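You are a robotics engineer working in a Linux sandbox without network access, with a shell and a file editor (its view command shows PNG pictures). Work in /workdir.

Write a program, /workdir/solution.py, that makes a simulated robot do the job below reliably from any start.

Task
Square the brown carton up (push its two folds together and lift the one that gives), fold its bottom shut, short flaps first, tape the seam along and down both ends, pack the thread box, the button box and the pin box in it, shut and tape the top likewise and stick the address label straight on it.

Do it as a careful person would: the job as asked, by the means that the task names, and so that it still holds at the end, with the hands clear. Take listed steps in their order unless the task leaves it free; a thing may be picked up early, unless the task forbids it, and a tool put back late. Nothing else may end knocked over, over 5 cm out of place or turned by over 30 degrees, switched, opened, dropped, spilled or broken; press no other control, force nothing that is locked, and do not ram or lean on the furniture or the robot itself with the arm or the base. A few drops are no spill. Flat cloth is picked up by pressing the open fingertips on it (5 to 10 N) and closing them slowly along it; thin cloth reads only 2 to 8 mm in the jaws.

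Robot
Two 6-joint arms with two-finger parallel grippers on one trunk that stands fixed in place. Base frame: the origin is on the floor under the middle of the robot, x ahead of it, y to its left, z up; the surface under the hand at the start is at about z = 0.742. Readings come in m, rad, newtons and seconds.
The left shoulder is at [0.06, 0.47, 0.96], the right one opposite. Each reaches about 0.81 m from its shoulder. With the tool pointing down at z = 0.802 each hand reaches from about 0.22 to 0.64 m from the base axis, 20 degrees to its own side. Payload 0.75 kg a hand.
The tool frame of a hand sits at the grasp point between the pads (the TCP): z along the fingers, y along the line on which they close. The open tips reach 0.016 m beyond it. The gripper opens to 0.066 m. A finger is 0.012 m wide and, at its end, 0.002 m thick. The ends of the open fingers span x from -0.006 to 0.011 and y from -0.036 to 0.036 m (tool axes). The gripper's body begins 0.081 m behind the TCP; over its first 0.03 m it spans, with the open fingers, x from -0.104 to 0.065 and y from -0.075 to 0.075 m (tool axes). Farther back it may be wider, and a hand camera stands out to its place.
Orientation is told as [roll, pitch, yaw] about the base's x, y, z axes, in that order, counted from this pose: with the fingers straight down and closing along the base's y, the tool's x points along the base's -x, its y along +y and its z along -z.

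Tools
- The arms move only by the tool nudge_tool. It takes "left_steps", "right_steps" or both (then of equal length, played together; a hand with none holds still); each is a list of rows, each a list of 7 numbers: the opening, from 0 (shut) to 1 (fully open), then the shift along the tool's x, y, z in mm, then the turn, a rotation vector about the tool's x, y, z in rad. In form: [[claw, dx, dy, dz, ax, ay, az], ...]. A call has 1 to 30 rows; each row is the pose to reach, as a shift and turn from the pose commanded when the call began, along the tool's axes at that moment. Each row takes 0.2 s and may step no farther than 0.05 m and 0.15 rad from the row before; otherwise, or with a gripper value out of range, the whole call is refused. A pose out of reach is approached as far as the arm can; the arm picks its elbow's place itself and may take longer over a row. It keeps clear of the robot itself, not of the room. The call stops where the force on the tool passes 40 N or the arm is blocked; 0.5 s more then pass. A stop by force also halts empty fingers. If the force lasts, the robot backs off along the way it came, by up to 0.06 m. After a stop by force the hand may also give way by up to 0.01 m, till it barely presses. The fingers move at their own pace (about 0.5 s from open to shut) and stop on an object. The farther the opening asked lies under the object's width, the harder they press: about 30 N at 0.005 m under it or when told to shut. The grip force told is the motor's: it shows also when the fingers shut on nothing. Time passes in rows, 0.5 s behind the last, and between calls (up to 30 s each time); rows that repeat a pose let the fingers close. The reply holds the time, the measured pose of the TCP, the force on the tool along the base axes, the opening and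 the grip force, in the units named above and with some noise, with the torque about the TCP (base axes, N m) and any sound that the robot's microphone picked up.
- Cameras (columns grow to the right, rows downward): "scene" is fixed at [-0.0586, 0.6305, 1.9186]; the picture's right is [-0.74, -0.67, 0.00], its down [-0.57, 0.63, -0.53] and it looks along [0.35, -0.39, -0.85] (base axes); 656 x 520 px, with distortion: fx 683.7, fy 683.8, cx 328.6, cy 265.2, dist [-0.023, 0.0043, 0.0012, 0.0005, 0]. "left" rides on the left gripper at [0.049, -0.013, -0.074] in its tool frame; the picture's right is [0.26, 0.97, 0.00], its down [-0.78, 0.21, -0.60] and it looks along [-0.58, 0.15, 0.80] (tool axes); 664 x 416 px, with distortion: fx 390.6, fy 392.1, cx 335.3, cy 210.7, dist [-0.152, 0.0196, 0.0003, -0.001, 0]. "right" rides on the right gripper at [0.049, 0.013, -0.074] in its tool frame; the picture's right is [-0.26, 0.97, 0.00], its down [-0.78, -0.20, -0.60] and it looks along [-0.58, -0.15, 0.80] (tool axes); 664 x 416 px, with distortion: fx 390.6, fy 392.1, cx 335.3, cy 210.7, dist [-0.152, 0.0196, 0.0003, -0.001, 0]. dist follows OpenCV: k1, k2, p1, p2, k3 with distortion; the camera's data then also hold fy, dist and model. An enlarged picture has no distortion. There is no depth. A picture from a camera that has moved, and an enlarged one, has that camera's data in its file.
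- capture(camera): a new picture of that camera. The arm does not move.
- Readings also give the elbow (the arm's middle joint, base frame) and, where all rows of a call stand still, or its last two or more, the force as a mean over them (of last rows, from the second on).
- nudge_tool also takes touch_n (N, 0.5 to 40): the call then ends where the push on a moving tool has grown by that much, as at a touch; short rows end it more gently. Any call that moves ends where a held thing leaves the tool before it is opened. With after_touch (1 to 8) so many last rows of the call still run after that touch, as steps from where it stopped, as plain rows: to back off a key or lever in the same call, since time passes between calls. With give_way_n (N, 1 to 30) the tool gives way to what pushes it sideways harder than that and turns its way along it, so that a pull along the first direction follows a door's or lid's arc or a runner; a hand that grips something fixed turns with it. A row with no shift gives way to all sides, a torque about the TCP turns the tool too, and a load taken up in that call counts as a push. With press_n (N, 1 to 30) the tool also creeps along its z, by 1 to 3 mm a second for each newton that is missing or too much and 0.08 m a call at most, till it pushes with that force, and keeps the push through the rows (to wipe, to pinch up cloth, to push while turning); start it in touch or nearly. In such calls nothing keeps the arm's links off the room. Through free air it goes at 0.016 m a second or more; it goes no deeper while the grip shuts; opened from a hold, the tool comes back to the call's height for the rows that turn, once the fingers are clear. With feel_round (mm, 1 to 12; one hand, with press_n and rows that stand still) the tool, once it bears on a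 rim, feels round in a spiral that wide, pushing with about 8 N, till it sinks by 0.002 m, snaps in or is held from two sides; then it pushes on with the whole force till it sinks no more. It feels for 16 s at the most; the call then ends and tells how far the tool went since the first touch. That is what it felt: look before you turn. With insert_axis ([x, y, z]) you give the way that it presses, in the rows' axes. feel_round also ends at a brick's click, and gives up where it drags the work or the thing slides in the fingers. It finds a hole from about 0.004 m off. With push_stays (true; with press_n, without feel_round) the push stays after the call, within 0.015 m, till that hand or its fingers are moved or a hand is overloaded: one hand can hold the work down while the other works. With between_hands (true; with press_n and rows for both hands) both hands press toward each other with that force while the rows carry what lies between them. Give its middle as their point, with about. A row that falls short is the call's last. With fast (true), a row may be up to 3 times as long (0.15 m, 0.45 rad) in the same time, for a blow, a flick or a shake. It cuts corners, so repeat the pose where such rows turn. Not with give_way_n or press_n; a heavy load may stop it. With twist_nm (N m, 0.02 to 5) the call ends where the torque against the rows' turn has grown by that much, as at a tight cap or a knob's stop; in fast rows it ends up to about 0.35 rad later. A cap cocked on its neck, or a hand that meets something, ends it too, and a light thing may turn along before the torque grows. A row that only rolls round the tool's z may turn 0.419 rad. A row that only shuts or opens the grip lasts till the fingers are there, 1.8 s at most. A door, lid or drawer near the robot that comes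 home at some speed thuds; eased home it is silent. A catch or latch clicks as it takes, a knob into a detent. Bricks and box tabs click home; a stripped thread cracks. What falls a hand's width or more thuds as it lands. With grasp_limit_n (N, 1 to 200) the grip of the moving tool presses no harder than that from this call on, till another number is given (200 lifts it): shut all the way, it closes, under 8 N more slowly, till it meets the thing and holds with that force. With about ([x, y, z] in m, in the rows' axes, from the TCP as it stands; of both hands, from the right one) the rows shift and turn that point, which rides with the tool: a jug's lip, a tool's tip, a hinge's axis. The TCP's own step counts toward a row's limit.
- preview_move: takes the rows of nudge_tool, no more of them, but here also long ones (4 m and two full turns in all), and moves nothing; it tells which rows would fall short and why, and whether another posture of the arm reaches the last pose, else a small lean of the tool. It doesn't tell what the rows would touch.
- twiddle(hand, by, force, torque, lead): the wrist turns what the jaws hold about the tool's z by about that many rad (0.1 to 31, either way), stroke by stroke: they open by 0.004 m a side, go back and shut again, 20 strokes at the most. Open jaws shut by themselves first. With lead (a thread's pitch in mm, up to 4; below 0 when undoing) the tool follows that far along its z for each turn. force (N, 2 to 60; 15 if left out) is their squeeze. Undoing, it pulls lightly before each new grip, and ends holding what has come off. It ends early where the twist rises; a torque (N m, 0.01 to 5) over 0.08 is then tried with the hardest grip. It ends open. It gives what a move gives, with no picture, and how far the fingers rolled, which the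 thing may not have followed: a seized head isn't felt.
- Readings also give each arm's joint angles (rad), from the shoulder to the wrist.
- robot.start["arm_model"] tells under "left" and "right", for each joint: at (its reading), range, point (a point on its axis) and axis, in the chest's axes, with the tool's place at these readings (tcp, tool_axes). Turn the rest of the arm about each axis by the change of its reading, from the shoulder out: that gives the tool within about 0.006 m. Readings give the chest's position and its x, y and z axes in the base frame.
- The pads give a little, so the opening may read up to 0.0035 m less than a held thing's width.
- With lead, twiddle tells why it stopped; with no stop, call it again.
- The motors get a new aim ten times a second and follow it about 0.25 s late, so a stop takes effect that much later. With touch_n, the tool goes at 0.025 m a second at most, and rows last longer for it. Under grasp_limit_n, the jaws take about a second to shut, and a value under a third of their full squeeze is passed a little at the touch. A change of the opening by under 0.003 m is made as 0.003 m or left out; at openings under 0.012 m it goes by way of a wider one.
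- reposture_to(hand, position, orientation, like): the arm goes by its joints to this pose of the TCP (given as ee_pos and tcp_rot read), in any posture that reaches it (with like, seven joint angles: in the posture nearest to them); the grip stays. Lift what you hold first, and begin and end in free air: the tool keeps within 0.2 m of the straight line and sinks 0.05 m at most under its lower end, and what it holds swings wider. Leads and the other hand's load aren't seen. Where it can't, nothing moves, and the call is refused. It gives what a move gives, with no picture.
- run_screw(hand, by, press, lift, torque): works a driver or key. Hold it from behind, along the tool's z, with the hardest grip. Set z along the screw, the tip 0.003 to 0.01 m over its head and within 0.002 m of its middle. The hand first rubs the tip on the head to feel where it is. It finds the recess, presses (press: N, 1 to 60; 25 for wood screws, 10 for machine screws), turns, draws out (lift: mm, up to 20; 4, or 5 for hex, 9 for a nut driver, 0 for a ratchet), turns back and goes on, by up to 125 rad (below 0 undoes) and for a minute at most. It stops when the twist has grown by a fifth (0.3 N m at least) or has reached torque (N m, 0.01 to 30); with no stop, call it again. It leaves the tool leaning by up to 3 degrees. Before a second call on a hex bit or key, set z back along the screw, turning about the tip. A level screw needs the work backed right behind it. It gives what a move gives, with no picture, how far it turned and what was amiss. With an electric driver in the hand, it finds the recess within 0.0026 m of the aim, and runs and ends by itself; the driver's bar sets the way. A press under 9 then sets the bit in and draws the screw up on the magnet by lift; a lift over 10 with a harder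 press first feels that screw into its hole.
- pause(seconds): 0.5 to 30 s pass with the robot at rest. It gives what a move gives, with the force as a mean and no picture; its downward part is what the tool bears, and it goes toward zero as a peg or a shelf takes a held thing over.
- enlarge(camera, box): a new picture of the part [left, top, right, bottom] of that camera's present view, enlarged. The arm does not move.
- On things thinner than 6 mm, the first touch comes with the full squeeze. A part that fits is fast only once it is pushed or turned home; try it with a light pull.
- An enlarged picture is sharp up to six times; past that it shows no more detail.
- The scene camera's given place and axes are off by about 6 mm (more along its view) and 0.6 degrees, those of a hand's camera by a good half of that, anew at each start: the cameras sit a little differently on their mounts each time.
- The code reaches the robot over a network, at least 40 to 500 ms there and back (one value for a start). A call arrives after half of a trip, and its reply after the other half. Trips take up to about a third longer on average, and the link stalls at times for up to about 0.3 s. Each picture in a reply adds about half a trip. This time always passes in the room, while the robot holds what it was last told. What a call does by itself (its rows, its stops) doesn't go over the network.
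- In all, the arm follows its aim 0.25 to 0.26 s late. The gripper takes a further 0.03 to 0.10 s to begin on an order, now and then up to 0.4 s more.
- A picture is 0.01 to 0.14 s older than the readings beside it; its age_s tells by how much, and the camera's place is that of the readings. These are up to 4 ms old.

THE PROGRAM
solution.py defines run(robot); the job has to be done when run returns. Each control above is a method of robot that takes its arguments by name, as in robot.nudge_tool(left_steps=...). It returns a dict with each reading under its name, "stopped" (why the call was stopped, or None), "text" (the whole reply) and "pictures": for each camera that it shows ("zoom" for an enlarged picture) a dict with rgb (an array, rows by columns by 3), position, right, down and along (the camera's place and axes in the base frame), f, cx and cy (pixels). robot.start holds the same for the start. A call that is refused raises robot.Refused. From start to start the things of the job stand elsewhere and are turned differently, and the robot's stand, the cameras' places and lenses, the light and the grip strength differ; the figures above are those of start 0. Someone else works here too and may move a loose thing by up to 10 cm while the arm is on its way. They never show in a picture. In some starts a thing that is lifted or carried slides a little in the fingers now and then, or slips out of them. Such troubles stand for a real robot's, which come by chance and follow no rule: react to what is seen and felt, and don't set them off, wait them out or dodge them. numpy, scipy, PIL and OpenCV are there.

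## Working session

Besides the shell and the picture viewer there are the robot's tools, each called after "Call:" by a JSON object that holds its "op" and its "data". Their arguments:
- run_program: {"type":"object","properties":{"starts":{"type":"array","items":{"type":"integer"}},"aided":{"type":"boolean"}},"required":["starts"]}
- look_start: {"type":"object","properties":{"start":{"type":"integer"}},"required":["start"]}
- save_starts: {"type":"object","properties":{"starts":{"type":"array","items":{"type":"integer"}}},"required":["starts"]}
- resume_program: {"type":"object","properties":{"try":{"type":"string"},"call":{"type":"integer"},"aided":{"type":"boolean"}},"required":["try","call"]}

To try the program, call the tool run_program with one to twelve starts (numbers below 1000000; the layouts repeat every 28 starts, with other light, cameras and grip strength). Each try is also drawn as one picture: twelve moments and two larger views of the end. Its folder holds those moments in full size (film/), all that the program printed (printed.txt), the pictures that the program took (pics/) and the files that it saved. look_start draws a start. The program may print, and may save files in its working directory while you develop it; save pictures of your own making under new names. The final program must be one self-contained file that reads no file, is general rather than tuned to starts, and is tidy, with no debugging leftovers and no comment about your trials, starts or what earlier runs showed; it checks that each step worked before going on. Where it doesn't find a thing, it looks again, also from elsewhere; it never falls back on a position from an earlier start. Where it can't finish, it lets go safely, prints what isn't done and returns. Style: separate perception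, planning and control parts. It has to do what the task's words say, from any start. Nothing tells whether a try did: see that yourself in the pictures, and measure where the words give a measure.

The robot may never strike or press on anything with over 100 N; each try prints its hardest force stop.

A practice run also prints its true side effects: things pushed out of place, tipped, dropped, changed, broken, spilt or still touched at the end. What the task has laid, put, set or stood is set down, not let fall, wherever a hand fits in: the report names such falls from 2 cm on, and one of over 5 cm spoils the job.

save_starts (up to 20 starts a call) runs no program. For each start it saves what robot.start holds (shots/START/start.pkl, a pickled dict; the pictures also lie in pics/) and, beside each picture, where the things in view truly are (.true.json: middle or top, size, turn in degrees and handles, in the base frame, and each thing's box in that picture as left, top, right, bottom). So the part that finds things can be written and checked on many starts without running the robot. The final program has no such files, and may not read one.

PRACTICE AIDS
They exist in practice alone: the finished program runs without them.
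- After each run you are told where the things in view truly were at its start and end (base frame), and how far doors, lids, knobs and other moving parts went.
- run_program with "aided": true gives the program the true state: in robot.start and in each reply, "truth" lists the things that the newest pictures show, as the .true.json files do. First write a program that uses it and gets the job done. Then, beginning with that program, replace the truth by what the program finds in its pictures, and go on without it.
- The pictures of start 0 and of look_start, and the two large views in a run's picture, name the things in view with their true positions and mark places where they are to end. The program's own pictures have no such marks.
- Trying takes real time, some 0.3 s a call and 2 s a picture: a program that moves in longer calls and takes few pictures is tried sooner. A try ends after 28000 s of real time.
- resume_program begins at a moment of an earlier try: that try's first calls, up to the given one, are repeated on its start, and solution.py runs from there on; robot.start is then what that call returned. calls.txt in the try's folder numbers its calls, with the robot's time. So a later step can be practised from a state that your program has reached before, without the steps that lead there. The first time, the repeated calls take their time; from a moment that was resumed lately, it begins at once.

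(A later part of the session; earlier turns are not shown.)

View /workdir/view/a.png

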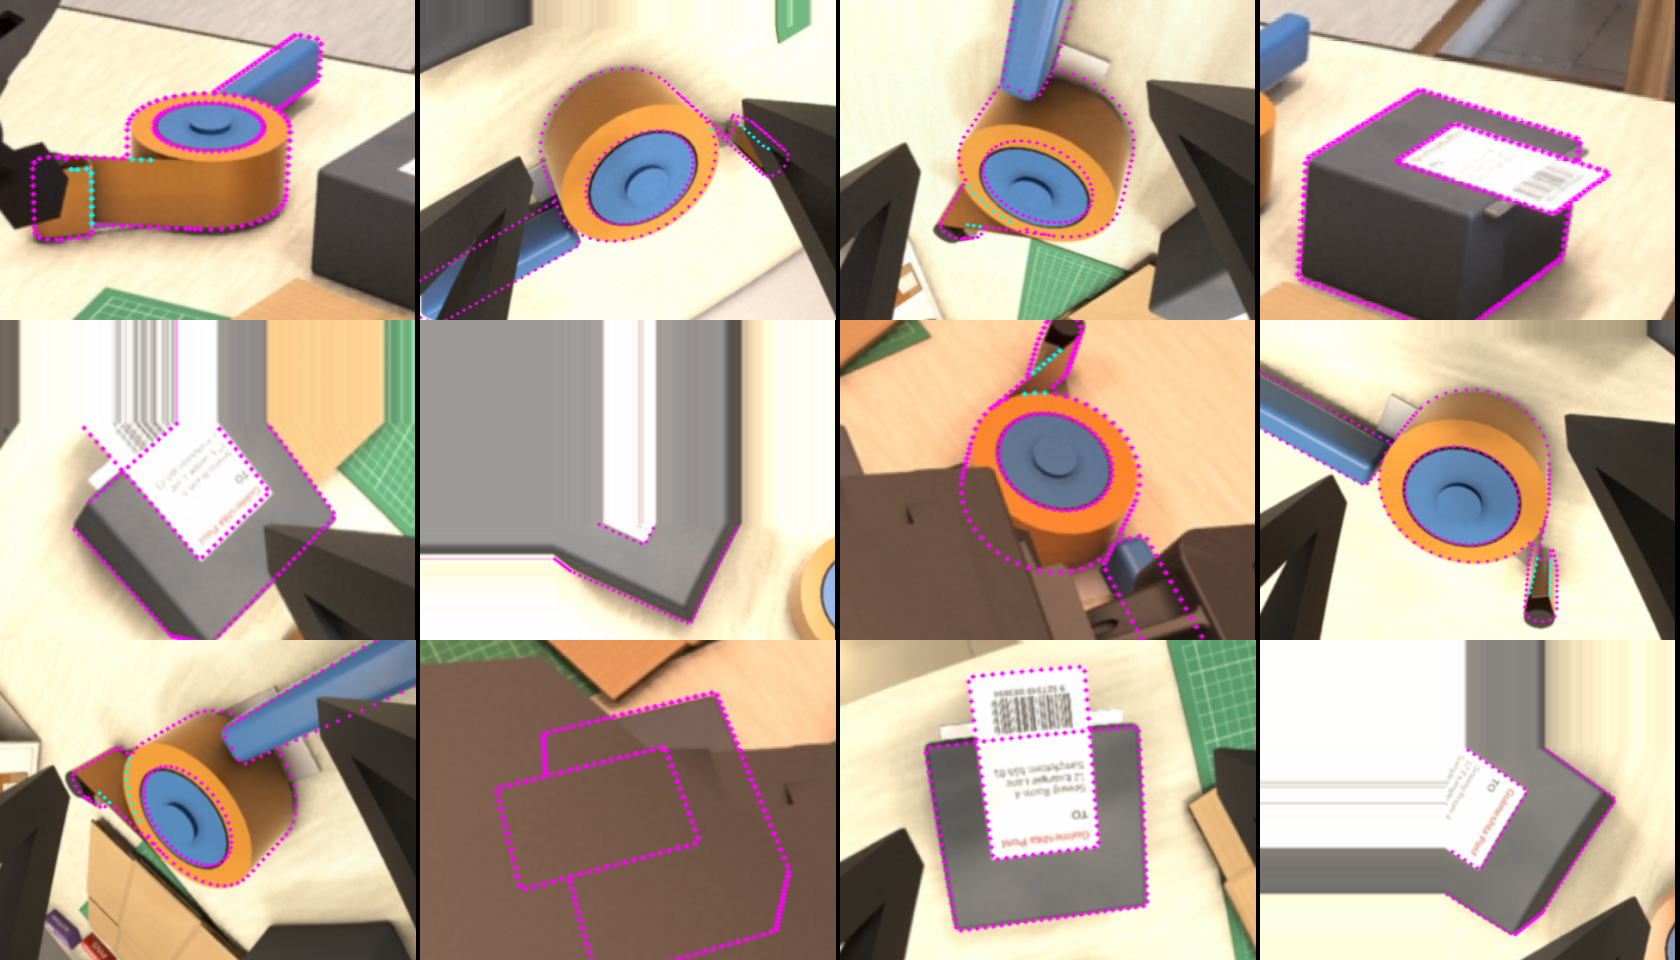

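```bash
cd /workdir; wc -l src/*.py dev/*.py; cat src/10_geometry.py src/20_arm.py
```

```text
   129 src/10_geometry.py
   135 src/20_arm.py
   410 src/30_vision.py
   138 src/35_shapes.py
    87 src/40_calibration.py
   191 src/50_planning.py
   225 src/60_control.py
    63 src/70_workplace.py
    35 src/80_survey.py
     9 dev/build.py
    39 dev/cal1.py
    39 dev/cal2.py
    13 dev/exp_label.py
    43 dev/fake.py
    33 dev/fake2.py
    17 dev/fitk.py
    65 dev/harness.py
   197 dev/lib.py
    53 dev/model.py
    11 dev/mont.py
    31 dev/packopt.py
   117 dev/plan.py
    17 dev/rect.py
   133 dev/steps.py
    10 dev/tab.py
    19 dev/vis.py
  2259 total
"""Squares up a flat carton, shuts and tapes its bottom, packs it, shuts, tapes and labels it.

The file has five parts: geometry and the model of the arms, perception (pictures to the places
of things), planning (places to hand paths), control (hand paths to calls of the robot) and the
job itself, in which every step is looked at and repeated until it has worked.
Lengths are in metres, forces in newtons and angles in degrees, save joint angles and rotation
vectors, which are in radians.
"""
import itertools
from typing import NamedTuple

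import cv2
import numpy as np
from scipy.optimize import least_squares
from scipy.spatial.transform import Rotation

# ======================================================================================
# Geometry
# ======================================================================================

X, Y, Z = np.eye(3)
ZERO = np.zeros(3)
LEVEL = np.eye(3)
DOWN = np.diag([-1.0, 1.0, -1.0])


class Trouble(Exception):
    """A step did not go as it should."""


def vec(*parts):
    return np.array(parts, float)


def norm(v):
    return np.linalg.norm(v, axis=-1)


def unit(v):
    return v / np.maximum(norm(v), 1e-12)[..., None]


def dot(a, b):
    return np.einsum("...i,...i->...", a, b)


def turned(R, v):
    return np.einsum("...ij,...j->...i", R, v)


def rot(vector):
    return cv2.Rodrigues(np.asarray(vector, float))[0]


def rotvec(R):
    return Rotation.from_matrix(R).as_rotvec()


def about(axis, angle):
    """Rotations by angles in radians about the coordinate axis with this index."""
    i, j = (axis + 1) % 3, (axis + 2) % 3
    R = np.zeros(np.shape(angle) + (3, 3))
    R[..., axis, axis] = 1
    R[..., i, i] = R[..., j, j] = np.cos(angle)
    R[..., j, i] = np.sin(angle)
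    R[..., i, j] = -R[..., j, i]
    return R


def turn(axis, degrees):
    return rot(np.radians(degrees) * axis)


def heading(v):
    return np.degrees(np.arctan2(v[1], v[0]))


def slope(v):
    return np.degrees(np.arcsin(np.clip(v[2] / norm(v), -1, 1)))


def blend(a, b, degrees):
    """The direction that lies so many degrees from a toward b, which is square to a."""
    return np.cos(np.radians(degrees)) * a + np.sin(np.radians(degrees)) * b


def bearing(degrees):
    return blend(X, Y, degrees)


def wrap(angle, period=360.0):
    return (angle + period / 2) % period - period / 2


def axes_from(z, y):
    z = unit(z)
    y = unit(y - z * (y @ z))
    return np.column_stack([np.cross(y, z), y, z])


def aimed(toward, tilt, roll=0.0):
    """Tool axes that lean from straight down by tilt, the tips toward a heading."""
    return turn(Z, toward) @ turn(Y, -tilt) @ DOWN @ turn(Z, roll)


def ramp(x, start, end):
    return np.clip((x - start) / (end - start), 0, 1)


class Block(NamedTuple):
    """An obstacle."""
    centre: np.ndarray
    half: np.ndarray
    axes: np.ndarray = LEVEL

    def distance(self, points):
        beyond = np.abs((points - self.centre) @ self.axes) - self.half
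        return norm(np.maximum(beyond, 0)) + np.minimum(beyond.max(-1), 0)


class Goal(NamedTuple):
    """A pose of a hand with its opening and the force it is to exert; None keeps what is."""
    p: np.ndarray = None
    R: np.ndarray = None
    grip: float = None
    push: np.ndarray = None

    def by(self, shift=ZERO, **changes):
        return self._replace(p=self.p + shift, **changes)
# ======================================================================================
# Model of the arms
# ======================================================================================

SIDES = LEFT, RIGHT = "left", "right"
OTHER = {LEFT: RIGHT, RIGHT: LEFT}
SHOULDER = {LEFT: vec(0.06, 0.47, 0.96), RIGHT: vec(0.06, -0.47, 0.96)}
UPPER_ARM, FOREARM, HAND_LENGTH, UPPER_ARM_BEND = 0.3058, 0.3, 0.2, 0.196
JOINT_LOW = vec(-1.9, -1.815, 0.1, -3.05, -1.83, -3.05)
JOINT_HIGH = vec(1.9, 1.2217, 3.1, 3.05, 2.199, 3.05)
JOINT_WEIGHT = vec(0.5, 0.5, 0.4, 0.2, 0.25, 0.12)
JOINT_STIFFNESS = vec(75, 380, 400, 65, 170, 30)
JOINT_FRICTION = vec(0.003, 0.013, 0.007, 0.004, 0.005, 0.007)
NEUTRAL = vec(0, 0, 1.5, 0, 1, 0)
TIP = 0.016
JAW = 0.066
CAMERA_PLACE = {LEFT: vec(0.049, -0.013, -0.074), RIGHT: vec(0.049, 0.013, -0.074)}
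CAMERA_AXES = {LEFT: axes_from(vec(-0.58, 0.15, 0.8), vec(-0.78, 0.21, -0.6)),
               RIGHT: axes_from(vec(-0.58, -0.15, 0.8), vec(-0.78, -0.2, -0.6))}


class Chain:
    """Where the links of an arm are at joint angles q, of shape (..., 6)."""

    def __init__(self, side, q):
        self.side = side
        self.base = about(2, q[..., 0])
        self.fore = self.base @ about(1, q[..., 1] + q[..., 2])
        self.rolled = self.fore @ about(2, q[..., 3])
        self.R = self.rolled @ about(1, q[..., 4]) @ about(2, q[..., 5])
        upper = self.base @ about(1, q[..., 1] + UPPER_ARM_BEND)
        self.elbow = SHOULDER[side] + UPPER_ARM * upper[..., 2]
        self.wrist = self.elbow + FOREARM * self.fore[..., 2]
        self.p = self.wrist + HAND_LENGTH * self.R[..., 2]
        self.shoulder = np.broadcast_to(SHOULDER[side], self.p.shape)

    def torques(self, point, force):
        """Joint torques that a force at a point of the hand amounts to."""
        axes = (self.base[..., 2], self.base[..., 1], self.base[..., 1], self.fore[..., 2],
                self.rolled[..., 1], self.R[..., 2])
        pivots = (self.shoulder, self.shoulder, self.elbow, self.wrist, self.wrist, self.wrist)
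        return np.stack([dot(a, np.cross(point - o, force)) for a, o in zip(axes, pivots)], -1)

    def weight_torques(self, load, load_centre):
        masses = ((0.79, self.shoulder + 0.69 * (self.elbow - self.shoulder), 2),
                  (0.73, self.elbow + 0.62 * (self.wrist - self.elbow), 4),
                  (0.705, self.wrist + self.R @ vec(-0.008, 0, 0.1), 6),
                  (load, self.p + self.R @ load_centre, 6))
        return sum(self.torques(centre, -9.81 * mass * Z) * (np.arange(6) < joints)
                   for mass, centre, joints in masses)

    def balls(self, grip, cargo=None):
        """Centres and radii of balls that cover the hand, what it carries and the forearm."""
        hand = hand_balls(self.side, grip)
        if cargo is not None:
            hand = np.vstack([hand, cargo])
        along = np.linspace(0, 0.85, 7)[:, None]
        forearm = self.elbow[..., None, :] + along * (self.wrist - self.elbow)[..., None, :]
        centres = self.p[..., None, :] + hand[:, :3] @ np.swapaxes(self.R, -1, -2)
        return np.concatenate([centres, forearm], -2), np.r_[hand[:, 3], np.full(7, 0.036)]

    def silhouette(self, grip):
        """Balls that cover the whole arm, for telling where it may show in a picture."""
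        centres, radii = self.balls(grip)
        along = np.linspace(0, 1, 6)[:, None]
        foot = (self.shoulder - 0.08 * Z)[..., None, :]
        upper = foot + along * (self.elbow[..., None, :] - foot)
        return np.concatenate([centres, upper], -2), np.r_[radii, np.linspace(0.1, 0.055, 6)]


def hand_balls(side, grip):
    finger = ((0.003, 0.001, 0.011, 0.006), (0.002, 0.003, -0.002, 0.01),
              (0.002, 0.005, -0.018, 0.014), (0.001, 0.008, -0.038, 0.02),
              (0.0, 0.008, -0.06, 0.024))
    return np.array(
        [(x, sign * (JAW / 2 * grip + y), z, r) for sign in (-1, 1) for x, y, z, r in finger]
        + [(x, y, -0.093, 0.019) for x in (-0.016, 0.017) for y in np.linspace(-0.062, 0.062, 5)]
        + [(0.05, CAMERA_PLACE[side][1], -0.082, 0.019), (-0.096, 0, -0.116, 0.031),
           (-0.056, 0, -0.11, 0.025)]
        + [(0, 0, z, 0.042) for z in (-0.135, -0.168, -0.2)])


def posture(side, p, R):
    """Joint angles for tool poses, with the wrist bent forward; NaN where out of reach."""
    wrist = p - HAND_LENGTH * R[..., 2] - SHOULDER[side]
    azimuth = np.arctan2(wrist[..., 1], wrist[..., 0])
    out, up, span = norm(wrist[..., :2]), wrist[..., 2], norm(wrist)
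    cosine = (UPPER_ARM ** 2 + span ** 2 - FOREARM ** 2) / (2 * UPPER_ARM * span)
    upper = np.arctan2(out, up) - np.arccos(np.where(np.abs(cosine) < 1, cosine, np.nan))
    fore = np.arctan2(out - UPPER_ARM * np.sin(upper), up - UPPER_ARM * np.cos(upper))
    M = np.swapaxes(about(2, azimuth) @ about(1, fore), -1, -2) @ R
    return np.stack([azimuth, upper - UPPER_ARM_BEND, fore - upper + UPPER_ARM_BEND,
                     np.arctan2(M[..., 1, 2], M[..., 0, 2]),
                     np.arccos(np.clip(M[..., 2, 2], -1, 1)),
                     np.arctan2(M[..., 2, 1], -M[..., 2, 0])], -1)


def nearest_form(q, near):
    """Of the joint angles that give the same tool pose as q, those nearest to near."""
    flipped = q * vec(1, 1, 1, 1, -1, 1) + vec(0, 0, 0, np.pi, 0, np.pi)
    a, b = wrap(q - near, 2 * np.pi), wrap(flipped - near, 2 * np.pi)
    return near + np.where((np.abs(b).sum(-1) < np.abs(a).sum(-1))[..., None], b, a)


def joint_path(side, p, R, start=None):
    """Unbroken joint angles for the poses along the last leading axis of p and R."""
    q = posture(side, p, R)
    previous = q[..., 0, :] if start is None else start
    for i in range(q.shape[-2]):
        previous = q[..., i, :] = nearest_form(q[..., i, :], previous)
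    return q


def joint_room(q):
    """Distance in radians from the nearest joint limit; negative where out of reach."""
    return np.nan_to_num(np.minimum(q - JOINT_LOW, JOINT_HIGH - q).min(-1), nan=-1.0)


def joint_distance(a, b):
    return norm((a - b) * JOINT_WEIGHT)


def tips_at(point, R, grip=None, push=None):
    return Goal(point - TIP * R[:, 2], R, grip, push)


def within_reach(side, point, R, offset=TIP * Z, reach=0.583):
    """Leans R about the tool point at offset, which lies at point, until the arm reaches."""
    for _ in range(60):
        back = -R @ (offset + HAND_LENGTH * Z)
        wrist = point + back - SHOULDER[side]
        if norm(wrist) <= reach:
            break
        R = rot(0.015 * unit(np.cross(wrist, back))) @ R
    return R
```

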